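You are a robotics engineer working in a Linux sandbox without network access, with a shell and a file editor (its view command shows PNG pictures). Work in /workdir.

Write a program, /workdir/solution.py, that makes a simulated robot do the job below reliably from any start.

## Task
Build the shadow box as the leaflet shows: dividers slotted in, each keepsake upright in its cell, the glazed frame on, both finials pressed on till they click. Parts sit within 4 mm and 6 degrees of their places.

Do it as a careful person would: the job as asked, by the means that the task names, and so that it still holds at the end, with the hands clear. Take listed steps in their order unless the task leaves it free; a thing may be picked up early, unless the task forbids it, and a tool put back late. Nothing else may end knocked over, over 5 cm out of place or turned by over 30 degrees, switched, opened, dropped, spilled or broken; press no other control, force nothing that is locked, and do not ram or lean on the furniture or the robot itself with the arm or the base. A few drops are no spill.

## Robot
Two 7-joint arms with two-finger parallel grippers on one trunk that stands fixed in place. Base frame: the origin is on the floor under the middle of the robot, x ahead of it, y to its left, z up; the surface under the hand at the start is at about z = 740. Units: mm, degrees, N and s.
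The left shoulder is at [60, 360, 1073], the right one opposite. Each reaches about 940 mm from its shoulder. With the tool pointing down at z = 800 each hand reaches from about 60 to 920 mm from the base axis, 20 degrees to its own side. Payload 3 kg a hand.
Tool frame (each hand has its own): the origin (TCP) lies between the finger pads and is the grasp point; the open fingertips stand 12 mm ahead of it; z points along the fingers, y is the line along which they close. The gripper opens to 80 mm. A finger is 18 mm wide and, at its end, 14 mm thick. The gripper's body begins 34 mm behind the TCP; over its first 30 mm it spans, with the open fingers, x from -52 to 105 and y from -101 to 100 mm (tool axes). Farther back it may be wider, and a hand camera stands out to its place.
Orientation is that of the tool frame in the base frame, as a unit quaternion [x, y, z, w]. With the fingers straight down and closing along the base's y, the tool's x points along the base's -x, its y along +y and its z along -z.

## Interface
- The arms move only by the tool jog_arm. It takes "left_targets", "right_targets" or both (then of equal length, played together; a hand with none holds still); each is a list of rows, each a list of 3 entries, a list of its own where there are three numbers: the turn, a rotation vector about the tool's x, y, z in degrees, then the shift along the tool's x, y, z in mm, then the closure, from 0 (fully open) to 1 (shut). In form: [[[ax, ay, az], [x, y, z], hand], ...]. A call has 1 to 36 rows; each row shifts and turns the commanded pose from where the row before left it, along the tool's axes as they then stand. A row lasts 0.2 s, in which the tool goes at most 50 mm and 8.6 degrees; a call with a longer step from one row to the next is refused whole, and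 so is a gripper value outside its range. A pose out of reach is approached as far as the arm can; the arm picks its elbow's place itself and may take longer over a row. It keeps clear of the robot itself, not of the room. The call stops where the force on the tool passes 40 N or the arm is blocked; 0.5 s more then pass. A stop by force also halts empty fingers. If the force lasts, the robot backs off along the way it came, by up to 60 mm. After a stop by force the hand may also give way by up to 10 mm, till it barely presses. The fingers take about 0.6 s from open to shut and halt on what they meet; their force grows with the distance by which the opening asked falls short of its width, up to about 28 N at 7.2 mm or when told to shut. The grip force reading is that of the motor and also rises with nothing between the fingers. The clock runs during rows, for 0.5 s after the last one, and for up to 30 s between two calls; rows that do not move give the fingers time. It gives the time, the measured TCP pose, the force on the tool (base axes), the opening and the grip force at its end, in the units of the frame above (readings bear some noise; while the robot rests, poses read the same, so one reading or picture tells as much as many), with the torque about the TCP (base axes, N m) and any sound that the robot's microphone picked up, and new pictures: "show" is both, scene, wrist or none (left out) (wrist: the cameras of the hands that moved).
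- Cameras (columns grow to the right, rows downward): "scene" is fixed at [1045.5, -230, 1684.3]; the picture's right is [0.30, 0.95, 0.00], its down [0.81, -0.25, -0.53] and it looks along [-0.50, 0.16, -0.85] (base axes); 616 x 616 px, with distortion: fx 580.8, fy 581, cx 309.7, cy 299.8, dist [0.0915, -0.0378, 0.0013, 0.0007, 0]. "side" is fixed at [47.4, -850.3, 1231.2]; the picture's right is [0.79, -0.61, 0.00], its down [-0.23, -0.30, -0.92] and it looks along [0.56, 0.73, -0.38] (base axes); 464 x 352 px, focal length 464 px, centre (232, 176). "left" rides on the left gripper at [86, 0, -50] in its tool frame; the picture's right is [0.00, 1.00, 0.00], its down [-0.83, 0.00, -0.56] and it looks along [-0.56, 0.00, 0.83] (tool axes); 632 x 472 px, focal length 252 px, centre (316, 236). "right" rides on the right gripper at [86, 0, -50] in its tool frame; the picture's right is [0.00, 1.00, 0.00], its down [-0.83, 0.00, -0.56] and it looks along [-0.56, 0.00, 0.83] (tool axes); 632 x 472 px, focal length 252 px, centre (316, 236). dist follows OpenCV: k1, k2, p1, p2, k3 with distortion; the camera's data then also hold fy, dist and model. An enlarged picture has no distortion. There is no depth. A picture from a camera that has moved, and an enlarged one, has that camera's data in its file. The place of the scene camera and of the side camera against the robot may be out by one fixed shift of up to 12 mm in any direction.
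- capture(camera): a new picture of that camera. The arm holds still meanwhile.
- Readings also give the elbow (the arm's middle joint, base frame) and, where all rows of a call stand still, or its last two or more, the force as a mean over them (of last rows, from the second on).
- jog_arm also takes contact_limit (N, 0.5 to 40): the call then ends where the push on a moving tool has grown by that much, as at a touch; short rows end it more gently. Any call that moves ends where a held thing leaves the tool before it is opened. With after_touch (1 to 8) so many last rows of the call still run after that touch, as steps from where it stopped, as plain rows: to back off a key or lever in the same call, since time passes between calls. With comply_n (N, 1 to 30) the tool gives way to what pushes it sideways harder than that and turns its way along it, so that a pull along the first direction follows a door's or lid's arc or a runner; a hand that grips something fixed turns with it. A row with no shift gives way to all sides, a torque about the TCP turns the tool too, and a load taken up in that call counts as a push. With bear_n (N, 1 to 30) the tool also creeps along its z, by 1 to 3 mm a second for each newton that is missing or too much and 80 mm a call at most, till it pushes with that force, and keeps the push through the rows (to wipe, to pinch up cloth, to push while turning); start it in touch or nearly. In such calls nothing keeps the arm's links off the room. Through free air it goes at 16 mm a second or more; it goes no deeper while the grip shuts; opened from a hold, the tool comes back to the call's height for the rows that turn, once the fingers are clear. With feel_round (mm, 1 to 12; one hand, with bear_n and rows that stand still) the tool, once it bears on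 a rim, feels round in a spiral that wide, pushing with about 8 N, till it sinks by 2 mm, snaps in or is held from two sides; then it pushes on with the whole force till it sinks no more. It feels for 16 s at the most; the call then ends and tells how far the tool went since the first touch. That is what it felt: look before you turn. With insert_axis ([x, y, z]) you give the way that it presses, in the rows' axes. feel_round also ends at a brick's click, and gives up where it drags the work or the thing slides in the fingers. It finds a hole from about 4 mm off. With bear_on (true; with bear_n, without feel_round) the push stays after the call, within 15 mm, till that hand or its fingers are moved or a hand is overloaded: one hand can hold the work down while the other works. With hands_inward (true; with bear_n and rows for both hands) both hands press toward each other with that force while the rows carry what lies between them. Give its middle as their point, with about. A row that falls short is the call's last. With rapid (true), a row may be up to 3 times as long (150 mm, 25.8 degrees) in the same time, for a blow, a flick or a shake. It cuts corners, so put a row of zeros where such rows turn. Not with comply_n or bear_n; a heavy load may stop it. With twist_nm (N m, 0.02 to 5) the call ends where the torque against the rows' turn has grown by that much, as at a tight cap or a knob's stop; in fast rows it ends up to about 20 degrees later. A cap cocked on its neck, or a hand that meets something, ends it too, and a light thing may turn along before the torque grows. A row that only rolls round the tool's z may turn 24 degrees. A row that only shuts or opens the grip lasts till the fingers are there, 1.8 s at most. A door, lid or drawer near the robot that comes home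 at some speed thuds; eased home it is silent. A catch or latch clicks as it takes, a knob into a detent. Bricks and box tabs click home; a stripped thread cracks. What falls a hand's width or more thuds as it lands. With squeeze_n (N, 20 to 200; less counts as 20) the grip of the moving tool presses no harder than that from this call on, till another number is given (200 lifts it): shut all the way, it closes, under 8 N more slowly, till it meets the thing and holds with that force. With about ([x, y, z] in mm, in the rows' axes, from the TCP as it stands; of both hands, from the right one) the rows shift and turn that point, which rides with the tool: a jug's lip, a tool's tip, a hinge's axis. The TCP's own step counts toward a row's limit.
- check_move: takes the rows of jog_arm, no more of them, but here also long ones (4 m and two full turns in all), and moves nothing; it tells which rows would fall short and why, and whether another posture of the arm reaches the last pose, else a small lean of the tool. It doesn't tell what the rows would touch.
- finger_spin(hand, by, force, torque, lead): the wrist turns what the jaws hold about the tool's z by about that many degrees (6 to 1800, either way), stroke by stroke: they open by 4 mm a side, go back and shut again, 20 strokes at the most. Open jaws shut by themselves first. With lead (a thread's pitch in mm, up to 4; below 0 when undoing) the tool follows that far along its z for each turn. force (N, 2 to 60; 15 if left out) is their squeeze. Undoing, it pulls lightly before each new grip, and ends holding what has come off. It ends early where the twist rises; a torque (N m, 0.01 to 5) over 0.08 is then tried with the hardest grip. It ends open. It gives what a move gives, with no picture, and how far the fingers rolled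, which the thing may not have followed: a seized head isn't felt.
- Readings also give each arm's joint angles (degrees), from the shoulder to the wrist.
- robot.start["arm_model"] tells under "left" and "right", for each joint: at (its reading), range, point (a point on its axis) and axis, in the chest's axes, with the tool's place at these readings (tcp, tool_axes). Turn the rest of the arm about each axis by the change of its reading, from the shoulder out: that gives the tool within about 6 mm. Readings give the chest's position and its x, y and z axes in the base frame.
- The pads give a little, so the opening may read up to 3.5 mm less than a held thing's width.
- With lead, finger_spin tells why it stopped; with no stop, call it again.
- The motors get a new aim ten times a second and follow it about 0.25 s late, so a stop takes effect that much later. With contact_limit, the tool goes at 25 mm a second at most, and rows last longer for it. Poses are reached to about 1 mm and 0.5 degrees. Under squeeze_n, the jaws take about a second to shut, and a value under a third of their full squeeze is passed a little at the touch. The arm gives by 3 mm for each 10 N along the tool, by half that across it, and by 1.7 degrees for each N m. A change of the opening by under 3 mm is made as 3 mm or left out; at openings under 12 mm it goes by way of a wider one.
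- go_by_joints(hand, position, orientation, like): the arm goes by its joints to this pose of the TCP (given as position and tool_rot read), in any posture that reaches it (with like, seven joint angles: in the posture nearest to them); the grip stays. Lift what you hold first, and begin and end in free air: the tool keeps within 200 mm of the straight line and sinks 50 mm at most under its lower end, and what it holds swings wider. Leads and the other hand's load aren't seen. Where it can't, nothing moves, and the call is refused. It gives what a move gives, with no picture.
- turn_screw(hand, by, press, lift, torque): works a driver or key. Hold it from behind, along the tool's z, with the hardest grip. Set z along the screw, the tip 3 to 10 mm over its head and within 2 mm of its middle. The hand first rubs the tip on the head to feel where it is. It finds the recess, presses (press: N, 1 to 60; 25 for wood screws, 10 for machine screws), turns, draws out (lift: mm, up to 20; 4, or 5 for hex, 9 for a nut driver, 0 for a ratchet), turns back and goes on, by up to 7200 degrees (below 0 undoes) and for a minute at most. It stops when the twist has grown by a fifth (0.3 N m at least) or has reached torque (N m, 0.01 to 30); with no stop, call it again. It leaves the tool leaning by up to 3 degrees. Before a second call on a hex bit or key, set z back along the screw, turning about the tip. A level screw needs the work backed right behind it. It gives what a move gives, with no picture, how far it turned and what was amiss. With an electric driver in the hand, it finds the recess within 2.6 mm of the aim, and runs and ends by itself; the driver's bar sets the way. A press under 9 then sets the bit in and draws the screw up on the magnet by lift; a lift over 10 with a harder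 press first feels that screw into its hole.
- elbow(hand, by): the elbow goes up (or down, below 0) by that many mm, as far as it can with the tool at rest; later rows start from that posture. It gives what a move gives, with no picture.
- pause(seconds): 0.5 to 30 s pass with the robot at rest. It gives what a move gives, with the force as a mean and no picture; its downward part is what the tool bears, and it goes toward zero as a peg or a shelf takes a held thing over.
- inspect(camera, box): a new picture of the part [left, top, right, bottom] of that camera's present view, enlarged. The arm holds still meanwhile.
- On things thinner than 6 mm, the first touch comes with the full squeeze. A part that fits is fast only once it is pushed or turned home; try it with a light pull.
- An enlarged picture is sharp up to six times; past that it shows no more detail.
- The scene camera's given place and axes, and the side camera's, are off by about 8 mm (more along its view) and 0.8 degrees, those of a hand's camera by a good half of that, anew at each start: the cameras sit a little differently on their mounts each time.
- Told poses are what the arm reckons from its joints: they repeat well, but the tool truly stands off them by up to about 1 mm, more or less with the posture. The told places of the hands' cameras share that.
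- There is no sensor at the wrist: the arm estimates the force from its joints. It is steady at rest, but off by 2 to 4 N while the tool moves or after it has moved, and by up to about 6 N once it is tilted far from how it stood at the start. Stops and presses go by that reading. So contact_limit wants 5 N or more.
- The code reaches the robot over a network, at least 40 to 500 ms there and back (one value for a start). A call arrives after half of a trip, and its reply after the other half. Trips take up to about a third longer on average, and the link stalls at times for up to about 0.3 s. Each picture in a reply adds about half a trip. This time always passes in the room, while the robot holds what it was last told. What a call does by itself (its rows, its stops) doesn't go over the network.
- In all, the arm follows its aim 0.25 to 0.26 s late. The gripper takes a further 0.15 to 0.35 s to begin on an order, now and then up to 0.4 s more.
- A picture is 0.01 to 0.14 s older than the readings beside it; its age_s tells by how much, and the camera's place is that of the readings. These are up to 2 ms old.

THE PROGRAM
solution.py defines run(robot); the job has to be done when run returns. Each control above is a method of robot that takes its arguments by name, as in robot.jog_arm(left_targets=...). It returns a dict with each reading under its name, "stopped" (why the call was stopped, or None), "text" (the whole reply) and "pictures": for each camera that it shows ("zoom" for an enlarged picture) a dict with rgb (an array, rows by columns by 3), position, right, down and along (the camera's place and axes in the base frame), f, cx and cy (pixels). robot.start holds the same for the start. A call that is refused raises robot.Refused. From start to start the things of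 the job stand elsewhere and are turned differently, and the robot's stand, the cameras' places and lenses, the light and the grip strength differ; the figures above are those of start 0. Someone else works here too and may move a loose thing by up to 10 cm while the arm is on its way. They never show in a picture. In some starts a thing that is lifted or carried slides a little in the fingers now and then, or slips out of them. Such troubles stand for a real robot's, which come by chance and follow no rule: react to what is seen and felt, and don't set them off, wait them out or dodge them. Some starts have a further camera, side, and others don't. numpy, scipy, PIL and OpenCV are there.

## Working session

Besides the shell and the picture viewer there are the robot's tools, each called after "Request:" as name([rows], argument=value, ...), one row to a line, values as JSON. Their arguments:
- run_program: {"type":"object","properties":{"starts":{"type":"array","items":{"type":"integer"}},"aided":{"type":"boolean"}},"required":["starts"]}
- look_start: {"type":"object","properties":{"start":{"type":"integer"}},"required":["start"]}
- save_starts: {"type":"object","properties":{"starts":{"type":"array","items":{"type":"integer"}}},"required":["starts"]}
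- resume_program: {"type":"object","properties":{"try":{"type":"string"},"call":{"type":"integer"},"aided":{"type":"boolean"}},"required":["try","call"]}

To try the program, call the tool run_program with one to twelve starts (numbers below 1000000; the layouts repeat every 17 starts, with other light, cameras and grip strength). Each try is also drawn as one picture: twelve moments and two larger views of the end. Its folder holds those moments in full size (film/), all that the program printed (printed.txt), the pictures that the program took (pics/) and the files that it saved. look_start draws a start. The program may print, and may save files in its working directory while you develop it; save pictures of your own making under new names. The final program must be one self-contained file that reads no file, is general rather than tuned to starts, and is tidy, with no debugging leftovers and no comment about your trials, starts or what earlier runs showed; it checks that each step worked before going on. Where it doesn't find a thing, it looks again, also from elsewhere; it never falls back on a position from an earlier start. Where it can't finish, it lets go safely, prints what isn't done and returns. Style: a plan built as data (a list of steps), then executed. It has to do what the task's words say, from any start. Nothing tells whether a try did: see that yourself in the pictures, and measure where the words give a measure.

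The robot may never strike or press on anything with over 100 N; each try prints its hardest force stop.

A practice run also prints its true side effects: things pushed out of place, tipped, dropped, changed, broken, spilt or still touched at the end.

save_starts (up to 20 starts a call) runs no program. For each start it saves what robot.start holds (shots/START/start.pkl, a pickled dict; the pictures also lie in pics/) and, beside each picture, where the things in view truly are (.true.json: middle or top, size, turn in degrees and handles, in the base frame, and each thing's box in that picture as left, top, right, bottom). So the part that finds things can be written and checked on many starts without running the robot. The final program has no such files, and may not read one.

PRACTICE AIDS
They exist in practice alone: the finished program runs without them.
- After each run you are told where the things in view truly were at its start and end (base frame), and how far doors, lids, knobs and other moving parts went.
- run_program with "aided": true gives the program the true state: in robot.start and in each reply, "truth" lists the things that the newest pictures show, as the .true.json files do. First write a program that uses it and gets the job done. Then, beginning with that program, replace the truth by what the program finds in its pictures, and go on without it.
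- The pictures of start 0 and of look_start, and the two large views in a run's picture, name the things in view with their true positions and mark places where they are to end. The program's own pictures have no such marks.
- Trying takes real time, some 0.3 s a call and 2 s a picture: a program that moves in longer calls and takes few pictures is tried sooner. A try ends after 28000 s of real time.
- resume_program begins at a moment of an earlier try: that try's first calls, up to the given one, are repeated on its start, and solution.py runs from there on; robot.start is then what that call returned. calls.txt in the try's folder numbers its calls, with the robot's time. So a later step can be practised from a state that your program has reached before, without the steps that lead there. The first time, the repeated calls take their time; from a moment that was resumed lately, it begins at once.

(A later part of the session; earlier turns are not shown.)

```bash
cd /workdir && wc -l src/* && cat src/p0* src/p1* src/p2*
```

```text
   15 src/p0_head.py
   83 src/p1_geometry.py
  201 src/p2_things.py
  179 src/p3_vision.py
  105 src/p4_round.py
   77 src/p5_search.py
  115 src/p6_arm.py
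  223 src/p7_scene.py
  311 src/p8_looking.py
  344 src/p9_build.py
 1653 total
"""Build the shadow box: dividers, keepsakes, glazed frame, finials.

The hand cameras are calibrated on the empty case, every part is found by laying a model of
its shape and colour on the pictures, and each step of PLAN is checked before the next begins.
Units: mm, degrees, N.
"""
import itertools
import math
from dataclasses import dataclass

import cv2
import numpy as np
from scipy.ndimage import gaussian_filter, uniform_filter1d
from scipy.optimize import minimize

# ---------------------------------------------------------------- geometry

X, Y, Z = np.eye(3)
SIDES = np.array([-1, 1])
CIRCLE = np.array([(math.cos(a), math.sin(a), 0) for a in np.radians(np.arange(0, 360, 15))])
SPHERE = np.vstack([np.roll(CIRCLE, k, axis=1) for k in range(3)])


def unit(vector):
    return np.asarray(vector, float) / max(np.linalg.norm(vector), 1e-9)


def turn(vector):
    """The rotation matrix of a rotation vector in degrees."""
    return cv2.Rodrigues(np.radians(np.asarray(vector, float)))[0]


def angle_between(a, b):
    return math.degrees(math.acos(np.clip(unit(a) @ unit(b), -1, 1)))


def heading(vector):
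    return math.degrees(math.atan2(vector[1], vector[0]))


def swing(a, b):
    """The rotation vector that takes direction a to direction b by the shortest way."""
    axis = np.cross(a, b)
    return (unit(axis) if np.linalg.norm(axis) > 1e-9 else X) * angle_between(a, b)


def wrapped(angle, middle=0.0, period=360.0):
    return (angle - middle + period / 2) % period - period / 2 + middle


def corners(xs, ys, zs):
    return np.array(list(itertools.product(xs, ys, zs)), float)


class Pose:
    """A rigid placement. Calling it maps points, `@` chains two of them."""

    def __init__(self, p=(0, 0, 0), R=np.eye(3)):
        self.p, self.R = np.array(p, float), R

    @classmethod
    def level(cls, x, y, z, yaw):
        return cls((x, y, z), turn(Z * yaw))

    def __call__(self, points):
        return np.asarray(points, float) @ self.R.T + self.p

    def __matmul__(self, other):
        return Pose(self(other.p), self.R @ other.R)

    @property
    def inverse(self):
        return Pose(-self.p @ self.R, self.R.T)

    @property
    def yaw(self):
        return heading(self.R[:, 0])

    @property
    def tilt(self):
        return angle_between(self.R[:, 2], Z)

    def shifted(self, shift):
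        return Pose(self.p + shift, self.R)

    def at_height(self, z):
        return Pose((*self.p[:2], z), self.R)

    def nudged(self, change):
        """Shifted (first three numbers) and turned (last three) in its own axes."""
        return self @ Pose(change[:3], turn(change[3:]))


def pointing_down(yaw=0.0, lean=0.0):
    """Tool axes with the fingers down; with lean they point ahead, away from the camera's side."""
    return turn(Z * yaw) @ turn(Y * -lean) @ np.diag([-1.0, 1.0, -1.0])


# ---------------------------------------------------------------- the things

TABLE_Z, MAT_Z, RACK_Z = 740.0, 748.0, 753.0
FINGERTIP = 12.0    # ahead of the TCP


@dataclass(frozen=True)
class Paint:
    """A colour: hue, chroma and log2 brightness against the surroundings, each with its spread."""

    hue: tuple
    chroma: tuple
    light: tuple

    def misfit(self, colours):
        along, across, light = np.moveaxis(colours @ turn(Z * self.hue[0]), -1, 0)
        return (((along - self.chroma[0]) / self.chroma[1]) ** 2 + (across / self.width) ** 2
                + ((light - self.light[0]) / self.light[1]) ** 2)

    @property
    def width(self):
        return 0.02 + max(self.chroma) * math.radians(self.hue[1])

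    def match(self, colours):
        return ramp(self.misfit(colours), 12, 4)

    def density(self, colours):
        return (1 + self.misfit(colours) / 10) ** -6.5 / (15 * self.width * self.chroma[1] * self.light[1])


GREEN = Paint((134, 6), (0.43, 0.11), (-0.4, 0.5))
BLUE = Paint((223, 5), (0.52, 0.12), (0.1, 0.5))
PURPLE = Paint((272, 4), (0.46, 0.1), (0.15, 0.45))
PINK = Paint((347, 7), (0.44, 0.11), (0.4, 0.5))
ORANGE = Paint((22, 2), (0.72, 0.07), (0.6, 0.45))
RED = Paint((2, 3), (0.63, 0.07), (-0.2, 0.6))
TAN = Paint((28, 2), (0.45, 0.07), (0.3, 0.5))
BROWN = Paint((25, 4), (0.35, 0.09), (-0.4, 0.4))
GOLD = Paint((38, 3), (0.70, 0.09), (0.0, 0.7))
EGG = Paint((198, 5), (0.21, 0.04), (0.7, 0.45))
WHITE = Paint((20, 10), (0.08, 0.04), (0.85, 0.25))
CREAM = Paint((27, 8), (0.14, 0.04), (0.3, 0.45))
SILVER = Paint((25, 15), (0.05, 0.08), (-0.4, 0.4))
BLACK = Paint((10, 15), (0.05, 0.06), (-1.8, 0.45))
BLACKER_THAN_SHADE = Paint((10, 15), (0.06, 0.07), (-2.0, 0.3))
TEAL = Paint((181, 5), (0.44, 0.09), (-0.1, 0.6))
YELLOW = Paint((39, 2), (0.72, 0.06), (0.1, 0.6))
GILT = Paint((38, 2), (0.61, 0.06), (0.2, 0.6))
GREY = Paint((30, 45), (-0.04, 0.09), (0.0, 0.7))
DARK = Paint((0, 45), (0.04, 0.1), (-1.8, 0.45))


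@dataclass(frozen=True)
class Grip:
    """A way to hold a thing: the tool's pose in the thing's axes, and the opening that it reads."""

    pose: Pose
    width: float
    cost: float


@dataclass(eq=False)
class Round:
    """A kind of thing turned about its upright axis; its origin is the middle of its foot."""

    name: str
    hold: tuple         # height of the fingertips, and the opening there, when held from above
    waist: tuple        # height and opening at the part by which it is held when it lies
    marks: list         # (paint, radius, height) of discs that tell it from afar
    layers: list        # (paint, outline as (radius, height) pairs) of convex layers, lowest first

    def __post_init__(self):
        self.rings = [np.vstack([CIRCLE * r + Z * z for r, z in outline]) for _, outline in self.layers]
        self.layer_heights = np.array([ring[:, 2].mean() for ring in self.rings])
        self.points, self.solids = np.vstack(self.rings), []
        self.height, self.foot = self.points[:, 2].max(), self.layers[0][1][0][0]
        self.middle = Z * self.height / 2
        self.radius = np.linalg.norm(self.points - self.middle, axis=1).max()
        self.turns = [Pose.level(0, 0, 0, yaw) for yaw in range(0, 360, 18)]
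        self.grips = [self.grip(self.hold[0] + 3 + abs(lean) / 12, self.hold[1], lean, 3, abs(lean) / 3)
                      for lean in sorted(range(-40, 41, 8), key=abs)]
        self.turning_grips = [self.grip(*self.waist, side * lean, 6, 0)
                              for lean in range(30, 180, 8) for side in SIDES]

    @staticmethod
    def grip(height, width, lean, depth, cost):
        R = pointing_down(0, lean)
        return Grip(Pose(Z * height - R[:, 2] * (FINGERTIP - depth), R), width, cost)

    def lying(self, middle, axis):
        """The pose that puts its middle there and its upright axis along `axis`."""
        R = turn(Z * heading(axis)) @ turn(Y * angle_between(axis, Z))
        return Pose(middle - R @ self.middle, R)


@dataclass(eq=False)
class Box:
    """A kind of rectangular thing; its origin is the middle of its underside, x its long way."""

    name: str
    paint: Paint
    tint: tuple             # weights of red, green and blue by which it stands out
    outside: tuple          # half length, half width and the two heights of the edges that show
    inside: tuple = None    # the same for its hollow
    studs: tuple = ()       # tops of what sticks out of it
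    grips: tuple = ()

    def __post_init__(self):
        self.half, self.height = np.array(self.outside[:2]), self.outside[3]
        self.middle = Z * self.height / 2
        self.turns = [Pose(), Pose.level(0, 0, 0, 180)]
        (x, y), heights = self.half, (0, self.height)
        self.hull = corners(x * SIDES, y * SIDES, heights)
        self.solids = [self.hull]
        if self.inside:
            self.solids = [corners(side * np.array(xs), side * np.array(ys), heights) for side in SIDES
                           for xs, ys in (((-x, x), (self.inside[1], y)), ((self.inside[0], x), (-y, y)))]
        rims = [np.linspace(a, b, math.ceil(np.linalg.norm(a - b) / 1.5) + 1)
                for solid in self.solids for a, b in solid[1::2][[[0, 1], [1, 3], [3, 2], [2, 0]]]]
        self.points = np.vstack([*rims, *(CIRCLE * 3 + stud for stud in self.studs), self.hull])


DIVIDER_GRIPS = sorted((Grip(Pose((x, 0, 25), pointing_down(yaw, lean)), 3.5, abs(x) / 6 + abs(lean) / 2)
                        for x in (0, 16, -16, 56, -56) for yaw in (0, 180) for lean in (0, 10, -10, 20, -20)),
                       key=lambda grip: grip.cost)
FRAME_GRIPS = [Grip(Pose((x, y, 16.8), pointing_down(yaw + flip)), 15.6, cost)
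               for x, y, yaw, cost in ((0, 91, 0, 0), (103, 0, 90, 12)) for flip in (0, 180)]
RING = np.array([0, 105.5, 4])

MAT = Box('mat', GREY, (-1, 0, 1), (420, 170, 8, 8))
RACK = Box('rack', BROWN, (1, 0, -1), (65, 70, 0, 16))
CASE = Box('case', DARK, (-0.33, -0.33, -0.33), (108.6, 96.65, 0.5, 34), (96.7, 84.8, 6.7, 33.8),
           studs=((-103, 0, 53), (103, 0, 53), RING))
FRAME = Box('glazed frame', GILT, (0.5, 0.5, -1), (110.7, 98.7, 11.6, 11.6), (95, 83, 11.6, 11.6), grips=FRAME_GRIPS)
LONG_DIVIDER = Box('long divider', TEAL, (-1, 0.5, 0.5), (100, 2, 0, 27), grips=DIVIDER_GRIPS)
SHORT_DIVIDER = Box('short divider', YELLOW, (0.3, 0.7, -1), (88, 2, 0, 27), grips=DIVIDER_GRIPS)

BOTTLE = Round('ink bottle', (17.5, 13.5), (7, 26), [(GREEN, 12, 12)],
               [(GREEN, [(13.3, 0), (13.5, 13.5), (7, 17)]), (GREEN, [(7.3, 17), (7, 25)])])
WATCH = Round('watch face', (5, 34.8), (5, 34.8), [(WHITE, 16, 11)],
              [(SILVER, [(17.8, 0), (18, 9), (17, 11)]), (WHITE, [(16.3, 11)])])
REEL = Round('cotton reel', (18, 26.8), (12.5, 26.8), [(RED, 13, 4), (TAN, 13, 25)],
             [(TAN, [(14, 0), (14, 3)]), (RED, [(12.7, 3), (12.7, 22)]), (TAN, [(14, 22), (14, 25)])])
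THIMBLE = Round('thimble', (10, 17.8), (9, 19), [(BLUE, 10, 10)], [(BLUE, [(10.5, 0), (9, 16), (5, 22)])])
ROSE = Round('rose', (9, 32.2), (9, 32.2), [(PINK, 15, 12)], [(PINK, [(13, 1), (17, 10), (16, 14), (10, 17.5)])])
TOADSTOOL = Round('toadstool', (11, 31.2), (14, 31.2), [(ORANGE, 15, 17)],
                  [(CREAM, [(13, 0), (11.5, 3)]), (CREAM, [(7, 3), (7, 11)]),
                   (ORANGE, [(7, 11), (15.5, 12), (16.5, 16), (13, 22.5), (6, 26)])])
NEST = Round('nest', (15, 14.6), (8, 36.6), [(EGG, 7, 19), (BROWN, 18, 10)],
             [(BROWN, [(15, 0), (19, 5), (18.5, 12.5)]), (EGG, [(8, 14), (8, 20), (4, 24)])])
KNOB = Round('china knob', (11, 28.5), (13.5, 28.5), [(PURPLE, 14, 15)],
             [(GOLD, [(11, 0), (11, 2), (6, 3)]), (GOLD, [(6, 3), (6, 9)]),
              (PURPLE, [(6, 9), (15, 10), (15, 17.5), (8, 22), (4, 23)])])
COG = Round('cog', (6, 14.8), (2, 35.6), [(GOLD, 16, 5)],
            [(GOLD, [(17.5, 0), (17.5, 4)]), (GOLD, [(7.5, 4), (7.5, 12)]), (GOLD, [(4, 12)])])
FINIAL = Round('finial', (3.5, 14), (5, 14), [(BLACKER_THAN_SHADE, 7, 7)],
               [(BLACK, [(7.5, 0), (7.5, 8), (6, 13), (2, 17)])])


# ---------------------------------------------------------------- the plan


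@dataclass(frozen=True)
class Step:
    """One step of the leaflet. The place is in the case's axes: x from peg to peg, y to the ring."""

    action: str
    kind: object
    x: float
    y: float
    z: float
    yaw: float = 0

    @property
    def place(self):
        return Pose.level(self.x, self.y, self.z, self.yaw)

    def __str__(self):
        return f"{self.action.replace('_', ' ')} the {self.kind.name} at ({self.x}, {self.y})"


PLAN = [
    Step('slot_in', LONG_DIVIDER, 0, 29, 6),
    Step('slot_in', LONG_DIVIDER, 0, -29, 6),
    Step('slot_in', SHORT_DIVIDER, 33, 0, 6, 90),
    Step('slot_in', SHORT_DIVIDER, -33, 0, 6, 90),
    Step('stand_in', BOTTLE, 66, 58, 6),
    Step('stand_in', WATCH, 0, 58, 6),
    Step('stand_in', REEL, -66, 58, 6),
    Step('stand_in', THIMBLE, 66, 0, 6),
    Step('stand_in', ROSE, 0, 0, 6),
    Step('stand_in', TOADSTOOL, -66, 0, 6),
    Step('stand_in', NEST, 66, -58, 6),
    Step('stand_in', KNOB, 0, -58, 6),
    Step('stand_in', COG, -66, -58, 6),
    Step('lay_on', FRAME, 0, 0, 34),
    Step('press_on', FINIAL, 103, 0, 46.5),
    Step('press_on', FINIAL, -103, 0, 46.5),
]
```

```bash
cd /workdir && cat src/p6*
```

```text
# ---------------------------------------------------------------- the arms

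SHOULDER = np.array([60.0, 360.0, 0.0])     # the left one, from the chest
OPEN = 80.0


class Setback(Exception):
    """A step went wrong in a way that another attempt may mend."""


@dataclass
class Load:
    """What a hand holds: the thing, its pose in the tool's axes, and the tool and opening when taken."""

    thing: object
    pose: Pose
    origin: Pose
    opening: float


class Arm:
    """One arm: where it is aimed, what it reads, what it holds and how its camera sits."""

    def __init__(self, robot, name):
        self.robot, self.name = robot, name
        self.side = 1 if name == 'left' else -1
        self.shoulder = robot.start['chest position'] + SHOULDER * (1, self.side, 1)
        self.mount, self.white_balance = Pose(), np.ones(3, np.float32)
        self.load, self.clicks = None, 0
        self.read(robot.start)
        self.aim, self.width = self.measured, OPEN
        self.first_view = View(robot.start['pictures'][name], self)
        self.lens = self.measured.inverse @ self.first_view.told

    def read(self, reply):
        *axis, cosine = reply[f'{self.name}_tool_rot']
        angle = 2 * math.degrees(math.atan2(np.linalg.norm(axis), cosine))
        self.measured = Pose(reply[f'{self.name}_position'], turn(unit(axis) * angle))
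        self.opening = reply[f'{self.name}_gripper_width']
        self.elbow, self.joints = np.array(reply[f'{self.name}_elbow']), reply[f'{self.name}_joint angles']
        self.clicks += any(sound in str(reply.get('heard')) for sound in ('snap', 'click'))
        return reply

    def holds(self):
        return self.load is not None and self.opening > max(self.load.opening - 3, self.load.opening / 2)

    def load_hulls(self):
        """The convex parts of what it holds, in the base frame."""
        if not self.load:
            return []
        kind = self.load.thing.kind
        return [(self.measured @ self.load.pose)(part) for part in kind.solids or [kind.points]]

    def attitude(self, pose):
        """The swing of the fingers from straight down, and the hand's yaw within its wrist's range."""
        tip = swing(-Z, pose.R[:, 2])
        yaw = Pose(R=turn(-tip) @ pose.R @ pointing_down()).yaw
        return np.array([*tip, wrapped(yaw, -80 * self.side)])

    def reaches(self, pose):
        """Whether the pose lies well within the arm's reach."""
        fingers = pose.R[:, 2]
        flange = pose.p - 207 * fingers - self.shoulder
        wrist = flange - 88 * unit(flange - fingers * (flange @ fingers))
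        return 228 < np.linalg.norm(wrist) < 708 and abs(self.attitude(pose)[3] + 80 * self.side) < 150

    def raise_elbow(self):
        """An elbow that has swung sideways is brought back up before it winds up the shoulder or nears a wall."""
        if abs(self.joints[2]) > 35 or (self.elbow - self.shoulder)[1] * self.side > 45:
            self.read(self.robot.elbow(hand=self.name, by=250))

    def rows(self, way, pace=45.0, spin=8.0):
        """Rows that lead from the present aim through these poses."""
        rows, last = [], self.aim
        for goal in way:
            start, first, change = last, self.attitude(last), self.attitude(goal) - self.attitude(last)
            count = math.ceil(max(np.linalg.norm(goal.p - start.p) / pace, np.linalg.norm(change) / spin, 0.01))
            for share in np.arange(1, count + 1) / count:
                *tip, yaw = first + change * share
                pose = Pose(start.p + (goal.p - start.p) * share, turn(tip) @ pointing_down(yaw))
                step, last = last.inverse @ pose, pose
                rows.append([np.degrees(cv2.Rodrigues(step.R)[0].ravel()).tolist(), step.p.tolist(),
                             1 - float(self.width) / OPEN])
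        return rows

    def can_follow(self, way):
        reply = self.robot.check_move(**{f'{self.name}_targets': self.rows(way, 400, 45)})
        return f'{self.name} hand would fall short' not in reply

    def move(self, *way, pace=45.0, spin=8.0, rest=0, **options):
        """Go through these poses and stay for `rest` rows; gives the reply. A stop ends the move."""
        rows = self.rows([*way, *way[-1:] * rest], pace, spin)
        for first in range(0, len(rows), 36):
            reply = self.read(self.robot.jog_arm(**{f'{self.name}_targets': rows[first:first + 36]}, **options))
            if reply['stopped']:
                break
        self.aim = self.measured if reply['stopped'] or options.keys() & {'bear_n', 'comply_n'} else way[-1]
        return reply

    def grip(self, width):
        self.width = width
        self.move(self.aim, rest=2)

    def look(self, points=None):
        """A view from the hand's camera, enlarged to these points if any are given."""
        if points is None:
            return View(self.robot.capture(camera=self.name)['pictures'][self.name], self)
        whole = self.first_view.size
        pixels = np.clip(self.first_view.project(points, self.measured @ self.lens @ self.mount), 0, whole)
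        size = whole * np.clip((np.ptp(pixels, axis=0) / whole).max(), 1 / 6, 1)
        low = np.clip((pixels.min(0) + pixels.max(0) - size) / 2, 0, whole - size)
        box = [int(edge) for edge in (*low, *(low + size))]
        return View(self.robot.inspect(camera=self.name, box=box)['pictures']['zoom'], self)
```

```bash
cd /workdir && cat src/p7*
```

```text
# ---------------------------------------------------------------- what stands where


@dataclass(eq=False)
class Thing:
    kind: object
    pose: Pose = None       # None while its whereabouts are unknown
    place: Pose = None      # in the case's axes, once it is built in
    home: Pose = None       # where it was first taken from
    views: tuple = ()       # in which it was last seen from close by
    clicked: bool = False
    presses: int = 0

    @property
    def middle(self):
        return self.pose(self.kind.middle)


BODY = np.array([((-26, -101, -110), (26, 101, -36)), ((-52, -45, -110), (0, 45, -43)),
                 ((0, -45, -110), (98, 45, -50)), ((-55, -55, -260), (55, 55, -110))], float)


def hand_outline(opening):
    """The corners of the fingertips, palm, camera and wrist, in tool axes."""
    tips = corners(9 * SIDES, np.outer(SIDES, (opening / 2, opening / 2 + 13.6)).ravel(), (FINGERTIP,))
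    return np.vstack([tips, *(corners(*box.T) for box in BODY)])


def hand_distance(opening, points):
    """The least distance of the hand from these points in tool axes; below zero if one lies in it."""
    x, y, z = np.abs(points[:, 0]), np.abs(points[:, 1]) - opening / 2, points[:, 2]
    thickness = 13.6 + 0.62 * np.clip(-3.5 - z, 0, 40)
    fingers = np.stack([x - 9, np.maximum(-y, y - thickness), z - FINGERTIP], 1)
    beyond = np.vstack([fingers[None], np.maximum(BODY[:, None, 0] - points, points - BODY[:, None, 1])])
    outside = np.sqrt((np.maximum(beyond, 0) ** 2).sum(2))
    return np.where(outside > 0, outside, beyond.max(2)).min(initial=50.0)


class Scene:
    """The mat and the things on and round it, as far as they have been seen."""

    def __init__(self):
        self.mat = None
        self.case, self.rack = Thing(CASE), Thing(RACK)
        self.parts = [Thing(step.kind) for step in PLAN]
        self.frame = next(part for part in self.parts if part.kind is FRAME)

    @property
    def landmark(self):
        """What tells where the case is: the frame, once that is on."""
        return self.frame if self.frame.place else self.case

    def known(self, but=None):
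        return [t for t in (self.case, self.rack, *self.parts) if t.pose is not None and t is not but]

    def obstacles(self, but=None):
        return np.vstack([np.zeros((0, 3)), *(thing.pose(thing.kind.points) for thing in self.known(but))])

    def hiding(self, thing, eye):
        """The walls and bars that stand between the eye and the thing."""
        hulls = []
        for other in self.known(thing):
            middle, seen_from = other.pose.inverse([thing.middle, eye])
            for solid in other.kind.solids:
                nearest = np.clip(middle, solid.min(0), solid.max(0))
                if (seen_from - nearest) @ (nearest - middle) > 0:
                    hulls.append(other.pose(solid))
        return hulls

    def update(self, thing, pose):
        """Note a thing's pose; the landmark takes the case and all that is built into it along."""
        thing.pose = pose
        if thing is self.landmark:
            self.case.pose = pose @ (thing.place or Pose()).inverse
            for part in self.parts:
                if part.place:
                    part.pose = self.case.pose @ part.place

    def ground(self, points):
        on_mat = (np.abs(self.mat.inverse(points)[..., :2]) < MAT.half + 1).all(-1)
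        return np.where(on_mat, MAT_Z, TABLE_Z)

    def rest_height(self, kind, pose):
        """The height at which a box of this kind rests, if nothing is amiss, where this pose is."""
        if self.case.pose and (np.abs(self.case.pose.inverse(pose.p)[:2]) < CASE.half).all():
            return MAT_Z + next((step.z for step in PLAN if step.kind is kind), 0)
        return RACK_Z if kind.grips is DIVIDER_GRIPS else MAT_Z

    def could_rest(self, thing, pose):
        """Whether a round thing can lie so: not within a wall or bar, and on the ground unless on a box."""
        points, on_a_box = pose(thing.kind.points), False
        for other in self.known(thing):
            if isinstance(other.kind, Box):
                middle = other.pose.inverse(pose(thing.kind.middle))
                on_a_box |= (np.abs(middle[:2]) < other.kind.half + thing.kind.radius).all()
                if other.kind.inside and any((np.abs(middle - solid.mean(0)) < np.ptp(solid, axis=0) / 2 + 2).all()
                                             for solid in other.kind.solids):
                    return False
        ground = self.ground(points)
        return ground.min() - 5 < points[:, 2].min() < ground.max() + (60 if on_a_box else 5)

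    def astride(self, kind, pose):
        """The pose of a round thing that stands here with its foot over the mat's edge; else None."""
        spot = self.mat.inverse(pose.p)
        beyond = np.abs(spot[:2]) - MAT.half
        if not 0.5 < beyond.max() < kind.foot - 1:
            return None
        outward = self.mat.R[:, beyond.argmax()] * np.sign(spot[beyond.argmax()])
        sine = MAT.height / (1.08 * beyond.max() + kind.foot)
        axis = outward * sine + Z * math.sqrt(1 - sine ** 2)
        return kind.lying(pose.at_height(TABLE_Z + kind.foot * sine).p + axis * kind.height / 2, axis)

    def room(self, tool, opening, obstacles):
        """How far the hand stays from the obstacles, the table, the leaflet and the table's ends."""
        outline = tool(hand_outline(opening))
        left, near, up = self.mat.inverse(outline).T
        leaflet = np.where(np.abs(left) < 250, MAT.half[1] + 8 + 0.55 * up + near, np.inf)
        least = min((outline[:, 2] - self.ground(outline)).min(), leaflet.min(), 580 - np.abs(left).max())
        if least < 0:
            return least
        points = tool.inverse(obstacles)
        close = (np.abs(points) < (17, 70, 20)).all(1) | (points[:, 2] < -20)
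        return min(least, hand_distance(opening, points[close]))

    def free_spots(self, thing, near):
        """A few roomy spots on the mat, the nearer to a point the better."""
        grid = corners(range(-340, 341, 20), range(-90, 131, 20), (MAT.height,))
        spots = self.mat(grid)
        gaps = np.array([np.linalg.norm(self.obstacles(thing)[:, :2] - spot[:2], axis=1).min() for spot in spots])
        for other in self.known(thing):
            if other.kind.solids:
                gaps[(np.abs(other.pose.inverse(spots)[:, :2]) < other.kind.half).all(1)] = 0
        roomy = gaps > np.linalg.norm(thing.kind.points[:, :2], axis=1).max() + 16
        merit = np.where(roomy, np.minimum(gaps, 70) - 0.2 * np.linalg.norm(spots - near, axis=1), -np.inf)
        chosen = []
        while len(chosen) < 6 and np.isfinite(merit.max()):
            chosen.append(spots[merit.argmax()])
            merit[np.linalg.norm(spots - chosen[-1], axis=1) < 60] = -np.inf
        return chosen


# ---------------------------------------------------------------- choosing grips


@dataclass
class Transfer:
    """A way to take a thing and set it down elsewhere."""

    cost: float
    arm: Arm
    grip: Grip
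    opening: float      # on the way to the thing
    approach: Pose      # of the tool, with the fingertips just clear of the thing
    pick: Pose          # of the tool
    put: Pose           # of the tool
    drop: float         # how far the thing falls because the fingers can't follow it down


class Planner:
    """Weighs the grips of one thing against the arms' reach and the room for the hand."""

    RELEASE = 4.0   # by how much the fingers open to let go

    def __init__(self, scene, thing):
        self.scene, self.thing, self.obstacles = scene, thing, scene.obstacles(thing)

    @staticmethod
    def strain(arm, tool):
        """The cost of an awkward pose; infinite if it is out of reach or deep in the other arm's half."""
        if tool.R[2, 2] > -0.5 or tool.p[1] * arm.side < -260 or not arm.reaches(tool):
            return np.inf
        *tip, yaw = arm.attitude(tool)
        wound_up = max(0, abs(yaw + 80 * arm.side) - 118)
        return np.linalg.norm(tip) / 12 + abs(yaw) / 50 + wound_up / 3 + max(0, -tool.p[1] * arm.side) / 50

    def approach(self, pick):
        back = -pick.R[:, 2]
        over = ((self.thing.pose(self.thing.kind.points) - pick.p) @ back).max() + FINGERTIP + 8
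        return pick.shifted(back * over)

    def picks(self, arm, grip):
        kind = self.thing.kind
        if hand_distance(grip.width + 4, grip.pose.inverse(kind.points)) < 0:
            return
        for symmetry in kind.turns:
            tool = self.thing.pose @ symmetry @ grip.pose
            strain = self.strain(arm, tool)
            for spare in (15, 10, 5) if strain < np.inf else ():
                room = self.scene.room(tool, grip.width + spare, self.obstacles)
                if room > 0.5:
                    yield strain + 2 * max(0, 4 - room) + (15 - spare), tool, grip.width + spare
                    break

    def can_pick(self, arms):
        return any(pick for arm in arms for pick in self.picks(arm, self.thing.kind.grips[0]))

    def puts(self, arm, grip, goals, drops):
        for cost, goal in goals:
            tool = goal @ grip.pose
            strain = self.strain(arm, tool)
            for drop in drops if strain < np.inf else ():
                room = self.scene.room(tool.shifted(Z * (drop - 2)), grip.width + self.RELEASE, self.obstacles)
                if room > -0.3 and all(self.scene.room(tool.shifted(Z * (drop + up)), grip.width, self.obstacles) > 1
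                                       for up in (0, 8, 16)):
                    yield cost + strain + 2 * drop + 2 * max(0, 2 - room), tool.shifted(Z * drop), drop
                    break

    def best(self, arms, grips, goals, drops=(0,)):
        """The cheapest transfer to one of the goals, given as (cost, pose), that an arm can follow."""
        found = []
        for grip, arm in itertools.product(grips, arms):
            if len(found) > 20 and grip.cost > min(transfer.cost for transfer in found):
                break
            picks = sorted(self.picks(arm, grip), key=lambda pick: pick[0])[:3]
            puts = sorted(self.puts(arm, grip, goals, drops), key=lambda put: put[0])[:3] if picks else []
            for (first, pick, opening), (second, put, drop) in itertools.product(picks, puts):
                roll = abs(arm.attitude(put)[3] - arm.attitude(pick)[3])
                cost = grip.cost + first + second + roll / 100 + 2 * (arm is not self.thing.views[0].arm)
                found.append(Transfer(cost, arm, grip, opening, self.approach(pick), pick, put, drop))
        found.sort(key=lambda transfer: transfer.cost)
        return found
```

```bash
cd /workdir && cat src/p8*
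```

```text
# ---------------------------------------------------------------- moving about and looking


def stance(ahead, aside, up, lean, yaw=0):
    """Where the tool stands to look at something, relative to that."""
    return Pose.level(0, 0, 0, yaw) @ Pose((ahead, aside, up), pointing_down(0, lean))


OVERVIEW = [stance(70, 0, 200, -15)]
WIDE_STANCES = [stance(70, aside, 200, -15) for aside in (-70, 70)]
ROUND_STANCES = [stance(0, 75, 100, 0), stance(35, 0, 120, -15), stance(0, -75, 100, 0)]
SIDE_STANCES = [stance(-40, 0, 75, 12, yaw) for yaw in (-75, 75)]
BOX_STANCES = [stance(35, 75, 165, -15), stance(35, -75, 165, -15)]
CALIBRATION = [(-28, 0, 195, 0, -45), (25, 0, 190, -15, 0), (-70, 0, 175, 18, 0), (-8, 0, 182, 0, 60),
               (-15, 0, 200, 0, 125)]


class Surveyor:
    """Moves the hands over the table and keeps the scene up to date from what they see."""

    def __init__(self, robot):
        self.arms = [Arm(robot, 'left'), Arm(robot, 'right')]
        self.scene, self.active = Scene(), None

    # ------------------------------------------------------------ travel

    def aloft(self, arm, pose):
        """The pose raised, if need be, till the hand and what it holds clear all that stands."""
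        outline = [pose(hand_outline(arm.width))]
        held = arm.load and arm.load.thing
        if held:
            outline.append((pose @ arm.load.pose)(held.kind.points))
        highest = self.scene.obstacles(held)[:, 2].max(initial=MAT_Z + 53)
        return pose.shifted(Z * max(0, highest + 9 - np.vstack(outline)[:, 2].min()))

    def way(self, arm, goal, start=None):
        start = start or arm.aim
        return [self.aloft(arm, start), self.aloft(arm, goal), goal]

    def go(self, arm, *way, **options):
        """A move that is to meet nothing."""
        reply = arm.move(*way, **options)
        if reply['stopped']:
            raise Setback(reply['stopped'])

    def cross(self, arm, goal, **options):
        """Go to the goal over all that stands. Far out, where a wall may be, the hand doesn't turn much,
        and a long way outward is broken: either would swing the elbow out."""
        start, end, _ = self.way(arm, goal)
        out = [max(0, pose.p[1] * arm.side - 280) for pose in (start, end)]
        stops = []
        if max(out) > 70 and np.linalg.norm(arm.attitude(end) - arm.attitude(start)) > 55:
            stops = [pose.shifted(-Y * arm.side * far) for pose, far in zip((start, end), out)]
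        elif (outward := (end.p - start.p)[1] * arm.side) > 200 and end.p[1] * arm.side > 200:
            stops = [end.shifted((start.p - end.p) * 90 / outward)]
        for stop in (*stops, goal):
            arm.raise_elbow()
            self.go(arm, *self.way(arm, stop), **options)

    def park(self, arm):
        rest = Pose((590, 410 * arm.side, 950), pointing_down())
        if np.linalg.norm(arm.aim.p - rest.p) > 20:
            self.cross(arm, rest)

    def make_way_for(self, arm):
        self.active = arm
        for other in self.arms:
            if other is not arm:
                self.park(other)

    def travel(self, arm, goal, **options):
        self.make_way_for(arm)
        self.cross(arm, goal, rest=3, **options)
        if np.linalg.norm(arm.measured.p - goal.p) > 6:
            arm.aim = arm.measured
            raise Setback(f'the {arm.name} hand fell short')

    # ------------------------------------------------------------ looking

    def vantages(self, arm, target, stances, yaw=0):
        """The stances round the target that the arm can take, tipped toward or from it as need be."""
        axis = unit(np.cross(Z, target - arm.shoulder))
        obstacles = self.scene.obstacles()
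        poses = []
        for one in stances:
            tipped = (Pose(target, turn(axis * tip) @ turn(Z * yaw)) @ one for tip in (0, -8, 8, -16, 16, -24, 24))
            poses += itertools.islice((pose for pose in tipped if arm.reaches(pose) and
                                       self.scene.room(pose, OPEN, obstacles) > 15), 1)
        return poses

    def views(self, arm, poses, points=None):
        views = []
        for pose in poses:
            arm.width = OPEN
            self.travel(arm, pose)
            views.append(arm.look(points))
        return views

    def views_of(self, target, stances, yaws=(0,), points=None, arms=None):
        """Views of the target from as many of the stances as one hand can take."""
        arms = sorted(arms or self.arms, key=lambda arm: -arm.side * target[1] - 220 * (arm is self.active))
        choices = [(arm, self.vantages(arm, target, stances, yaw)) for arm in arms for yaw in yaws]
        for arm, poses in sorted(choices, key=lambda choice: -len(choice[1])):
            self.make_way_for(arm)
            if poses and arm.can_follow([self.aloft(arm, arm.aim), *poses]):
                return self.views(arm, poses, points)
        return []

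    def sweep(self, shift=0):
        """Views of the whole mat and its surroundings."""
        spots = [(side * (across + shift), along + shift) for side in SIDES
                 for across, along in ((380, 110), (380, -70), (120, -70), (120, 110))]
        return [view for spot in spots for view in self.views_of(self.scene.mat((*spot, 8)), OVERVIEW)]

    def chart(self, views, masked):
        """A map of the mat and the table beside it, blind to the masked things."""
        extent = self.scene.mat(corners((-570, 570), (-180, 210), (0,)))
        hulls = []
        for thing in masked:
            points = thing.kind.hull if thing.kind.solids else thing.kind.points
            hulls.append(thing.pose(points + 4 * np.sign(points - thing.kind.middle)))
        return Map(views, extent.min(0), extent.max(0), 2, hulls)

    # ------------------------------------------------------------ first bearings

    def get_bearings(self):
        for shift in (0, 70, -50):
            try:
                views = self.find_mat(shift)
                self.find_case(views)
                self.scene.mat = fit_edges(MAT, self.scene.mat, views, 14)[0]
                self.find_parts(self.sweep() + views)
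                return
            except Setback as setback:
                reason = setback
        raise reason

    def find_mat(self, shift):
        """Find the mat, and take its grey for each camera's white balance."""
        views = []
        for arm in self.arms:
            poses = [Pose((460 + shift, y * arm.side, 1020), pointing_down(0, -15)) for y in (340, 110)]
            views += self.views(arm, poses)
        score, mat = Map(views, (200, -650), (950, 650), 5).seek_box(MAT, TABLE_Z, range(84, 97, 3))[0]
        if score < 0.3:
            raise Setback('the mat was not found')
        points = mat(corners(range(-400, 401, 8), range(-150, 151, 8), (MAT.height,)))
        for arm in self.arms:
            colours = np.vstack([view.sample(view.raw * view.clear_of()[..., None], view.project(points))
                                 for view in views if view.arm is arm])
            arm.white_balance = 1 / np.nanmedian(colours / (colours.mean(1, keepdims=True) + 1e-3), 0)
        self.scene.mat = mat
        return views

    def find_case(self, views):
        """Find the case, calibrate both cameras on it, and tell by its ring which way it faces."""
        case = self.chart(views, []).seek_box(CASE, MAT_Z)[0][1]
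        close_views = []
        for arm in reversed(self.arms):
            stances = [stance(*numbers, -arm.side * yaw) for *numbers, yaw in CALIBRATION]
            own = self.views(arm, self.vantages(arm, case(CASE.middle), stances), case(CASE.hull * 1.25))
            guesses = [case @ Pose.level(0, 0, 0, yaw) for yaw in (0, 90)]
            case, quality, arm.mount = best_fit(calibrate(arm, guess, own) for guess in guesses)
            if quality < 0.65 or len(own) < 4:
                arm.mount = Pose()
                raise Setback(f'the {arm.name} camera did not make out the case')
            close_views += own
        ends = [case @ symmetry for symmetry in CASE.turns]
        gold = []
        for end in ends:
            ring = end(RING + CIRCLE[:13] * 8.5)
            gold.append(max(np.nan_to_num(view.sample(GOLD.match(view.colours(250)), view.project(ring))).mean()
                            for view in close_views))
        if abs(gold[0] - gold[1]) < 0.15:
            raise Setback('the ring of the case was not found')
        self.scene.case.pose = ends[np.argmax(gold)].at_height(MAT_Z)

    def find_parts(self, views):
        scene = self.scene
        for kinds in ([FRAME], [LONG_DIVIDER, SHORT_DIVIDER]):
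            chart = self.chart(views, scene.known())
            for part in scene.parts:
                if part.kind in kinds:
                    self.assign(part, chart)
        dividers = [part.pose for part in scene.known() if part.kind.grips is DIVIDER_GRIPS]
        if dividers:
            scene.rack.pose = Pose(np.mean([pose.p for pose in dividers], 0), dividers[0].R).at_height(MAT_Z)
        chart = self.chart(views, scene.known())
        for part in scene.parts:
            if isinstance(part.kind, Round):
                self.assign(part, chart)

    def assign(self, thing, chart, avoid=()):
        """Put the thing at the likeliest place on the map that is not spoken for."""
        kind = thing.kind
        if isinstance(kind, Round):
            candidates = chart.seek_round(kind, self.scene.ground(chart.at(0)))
        else:
            base = thing.pose.p[2] if thing.place else RACK_Z if kind.grips is DIVIDER_GRIPS else MAT_Z
            candidates = chart.seek_box(kind, base)
        taken = [other.middle for other in self.scene.known(thing) if other.kind in (kind, WATCH, REEL, NEST)]
        for score, pose in candidates:
            if score > 0.12 and all(np.linalg.norm((pose.p - spot)[:2]) > 16 for spot in (*taken, *avoid)):
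                if thing is self.scene.landmark:
                    pose = Pose.level(*pose.p, wrapped(pose.yaw, thing.pose.yaw, 180))
                thing.pose = pose
                return True
        return False

    # ------------------------------------------------------------ one thing

    def examine(self, thing, first_yaw=0):
        """Fix the thing's pose from close by; if it is not where it was, look ever farther round."""
        scene, last, empty = self.scene, thing.pose, []
        if last and self.look_closely(thing, first_yaw):
            return
        for search, yaw in enumerate((40, 0, 80, 40)):
            if last and search == 0:
                views = self.views_of(last(thing.kind.middle), WIDE_STANCES)
            else:
                views = self.sweep(20 * (search - 2))
            masked = [other for other in scene.known(thing)
                      if thing is not scene.landmark and (search % 2 == 0 or other is not scene.case)]
            for _ in range(3 if search else 2):
                if views and self.assign(thing, self.chart(views, masked), empty):
                    if self.look_closely(thing, yaw):
                        return
                    empty.append(thing.middle)
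            thing.pose = last
            if search == 0:
                empty.clear()
        raise Setback(f'the {thing.kind.name} was not found')

    def look_closely(self, thing, yaw, arms=None):
        kind = thing.kind
        if isinstance(kind, Round):
            stances = ROUND_STANCES + SIDE_STANCES * (kind is FINIAL and thing.middle[2] < MAT_Z + 40)
            views = self.views_of(thing.middle, stances, (yaw, -yaw), thing.middle + SPHERE * 38)
        else:
            yaws = (yaw, yaw + 45, yaw - 45)
            if kind.grips is DIVIDER_GRIPS:
                yaws = sorted((wrapped(thing.pose.yaw + flip) for flip in (0, 180)), key=abs)
            surroundings = thing.pose(kind.hull + 15 * np.sign(kind.hull - kind.middle))
            views = self.views_of(thing.middle, BOX_STANCES, yaws, surroundings, arms)
        if len(views) < 2:
            return False
        pose = self.fit_round(thing, views) if isinstance(kind, Round) else self.fit_box(thing, views)
        if pose is None:
            return False
        thing.views = views
        self.scene.update(thing, pose)
        return True

    def patches(self, thing, views, reach):
        return [Patch(view, thing.kind, thing.pose, reach, self.scene.hiding(thing, view.camera.p))
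                for view in views]

    def shift_of(self, thing, views):
        """The shift of a round thing from its pose in these views; a long one if they don't show it."""
        patches = self.patches(thing, views, 7)
        pose = climb(patches, thing.pose, (3, 3, 0, 0, 0))
        for patch in patches:
            patch.learn(pose, 1.5)
        pose = climb(patches, pose, (1, 1, 0, 0, 0))
        shown = max(patch.likeness(pose) for patch in patches) > 0.8
        return pose.p - thing.pose.p if shown else 50 * Z

    def fit_round(self, thing, views):
        kind = thing.kind
        patches = self.patches(thing, views, 12)
        pose = fit_round(patches, thing.pose, 12)
        if kind is FINIAL:
            pose = self.settle(kind, patches, pose)
        if kind is REEL and pose.tilt > 90:     # both its ends look alike
            pose = kind.lying(pose(kind.middle), -pose.R[:, 2])
        if np.median([patch.likeness(pose) for patch in patches]) < 1.2 or not self.scene.could_rest(thing, pose):
            return None
        if pose.tilt < 45 and (tipped := self.scene.astride(kind, pose)):
            tipped = climb(patches, tipped, (1, 1, 0, 0, 0))
            tipped = climb(patches, self.scene.astride(kind, tipped) or tipped, (0.5, 0.5, 0, 0, 0))
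            if evidence(patches, tipped) > (1 if kind is FINIAL else 0.92) * evidence(patches, pose):
                return tipped
        if pose.tilt < 9:
            pose = climb(patches, kind.lying(pose(kind.middle), Z), (0.5, 0.5, 0.5, 0, 0))
        return kind.lying(pose(kind.middle), pose.R[:, 2])

    def settle(self, kind, patches, pose):
        """The likeliest way to stand or lie here, for a thing so plain that its shadow misleads a free fit."""
        middle = pose(kind.middle)
        levels = [z for z in set(self.scene.ground(middle + CIRCLE * 4)) if abs(middle[2] - kind.middle[2] - z) < 7]
        guesses = [kind.lying(middle, axis) for axis in (Z, *CIRCLE[::2])]
        if levels:
            guesses = [guess.shifted(Z * (z - guess(kind.points)[:, 2].min())) for guess in guesses for z in levels]
        fits = (climb(patches, guess, (1, 1, 0 if levels else 1, 0, 0)) for guess in guesses)
        best = max(fits, key=lambda fit: evidence(patches, fit))
        return climb(patches, best, (0.5, 0.5, 0, 8 * (best.tilt > 45), 0))

    def fit_box(self, thing, views):
        """A box is taken to lie level at its usual height unless the views clearly tell otherwise."""
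        kind, start = thing.kind, thing.pose
        level = Pose.level(*start.p[:2], self.scene.rest_height(kind, start), start.yaw)
        pose, quality = best_fit(fit_edges(kind, level, views, reach) for reach in (9, 36))
        if thing is not self.scene.landmark:
            leeway = (20, 20, 5, 2 if kind is FRAME else 0.01, 4, 10)
            free, free_quality = best_fit(fit_edges(kind, guess, views, 14, leeway) for guess in (start, pose))
            difference = np.abs(free(kind.hull) - pose(kind.hull))[:, 2].max()
            if difference > (2.5 if kind is FRAME else 8) and free_quality > quality:
                pose, quality = free, free_quality
        return pose if quality > 0.4 else None
```

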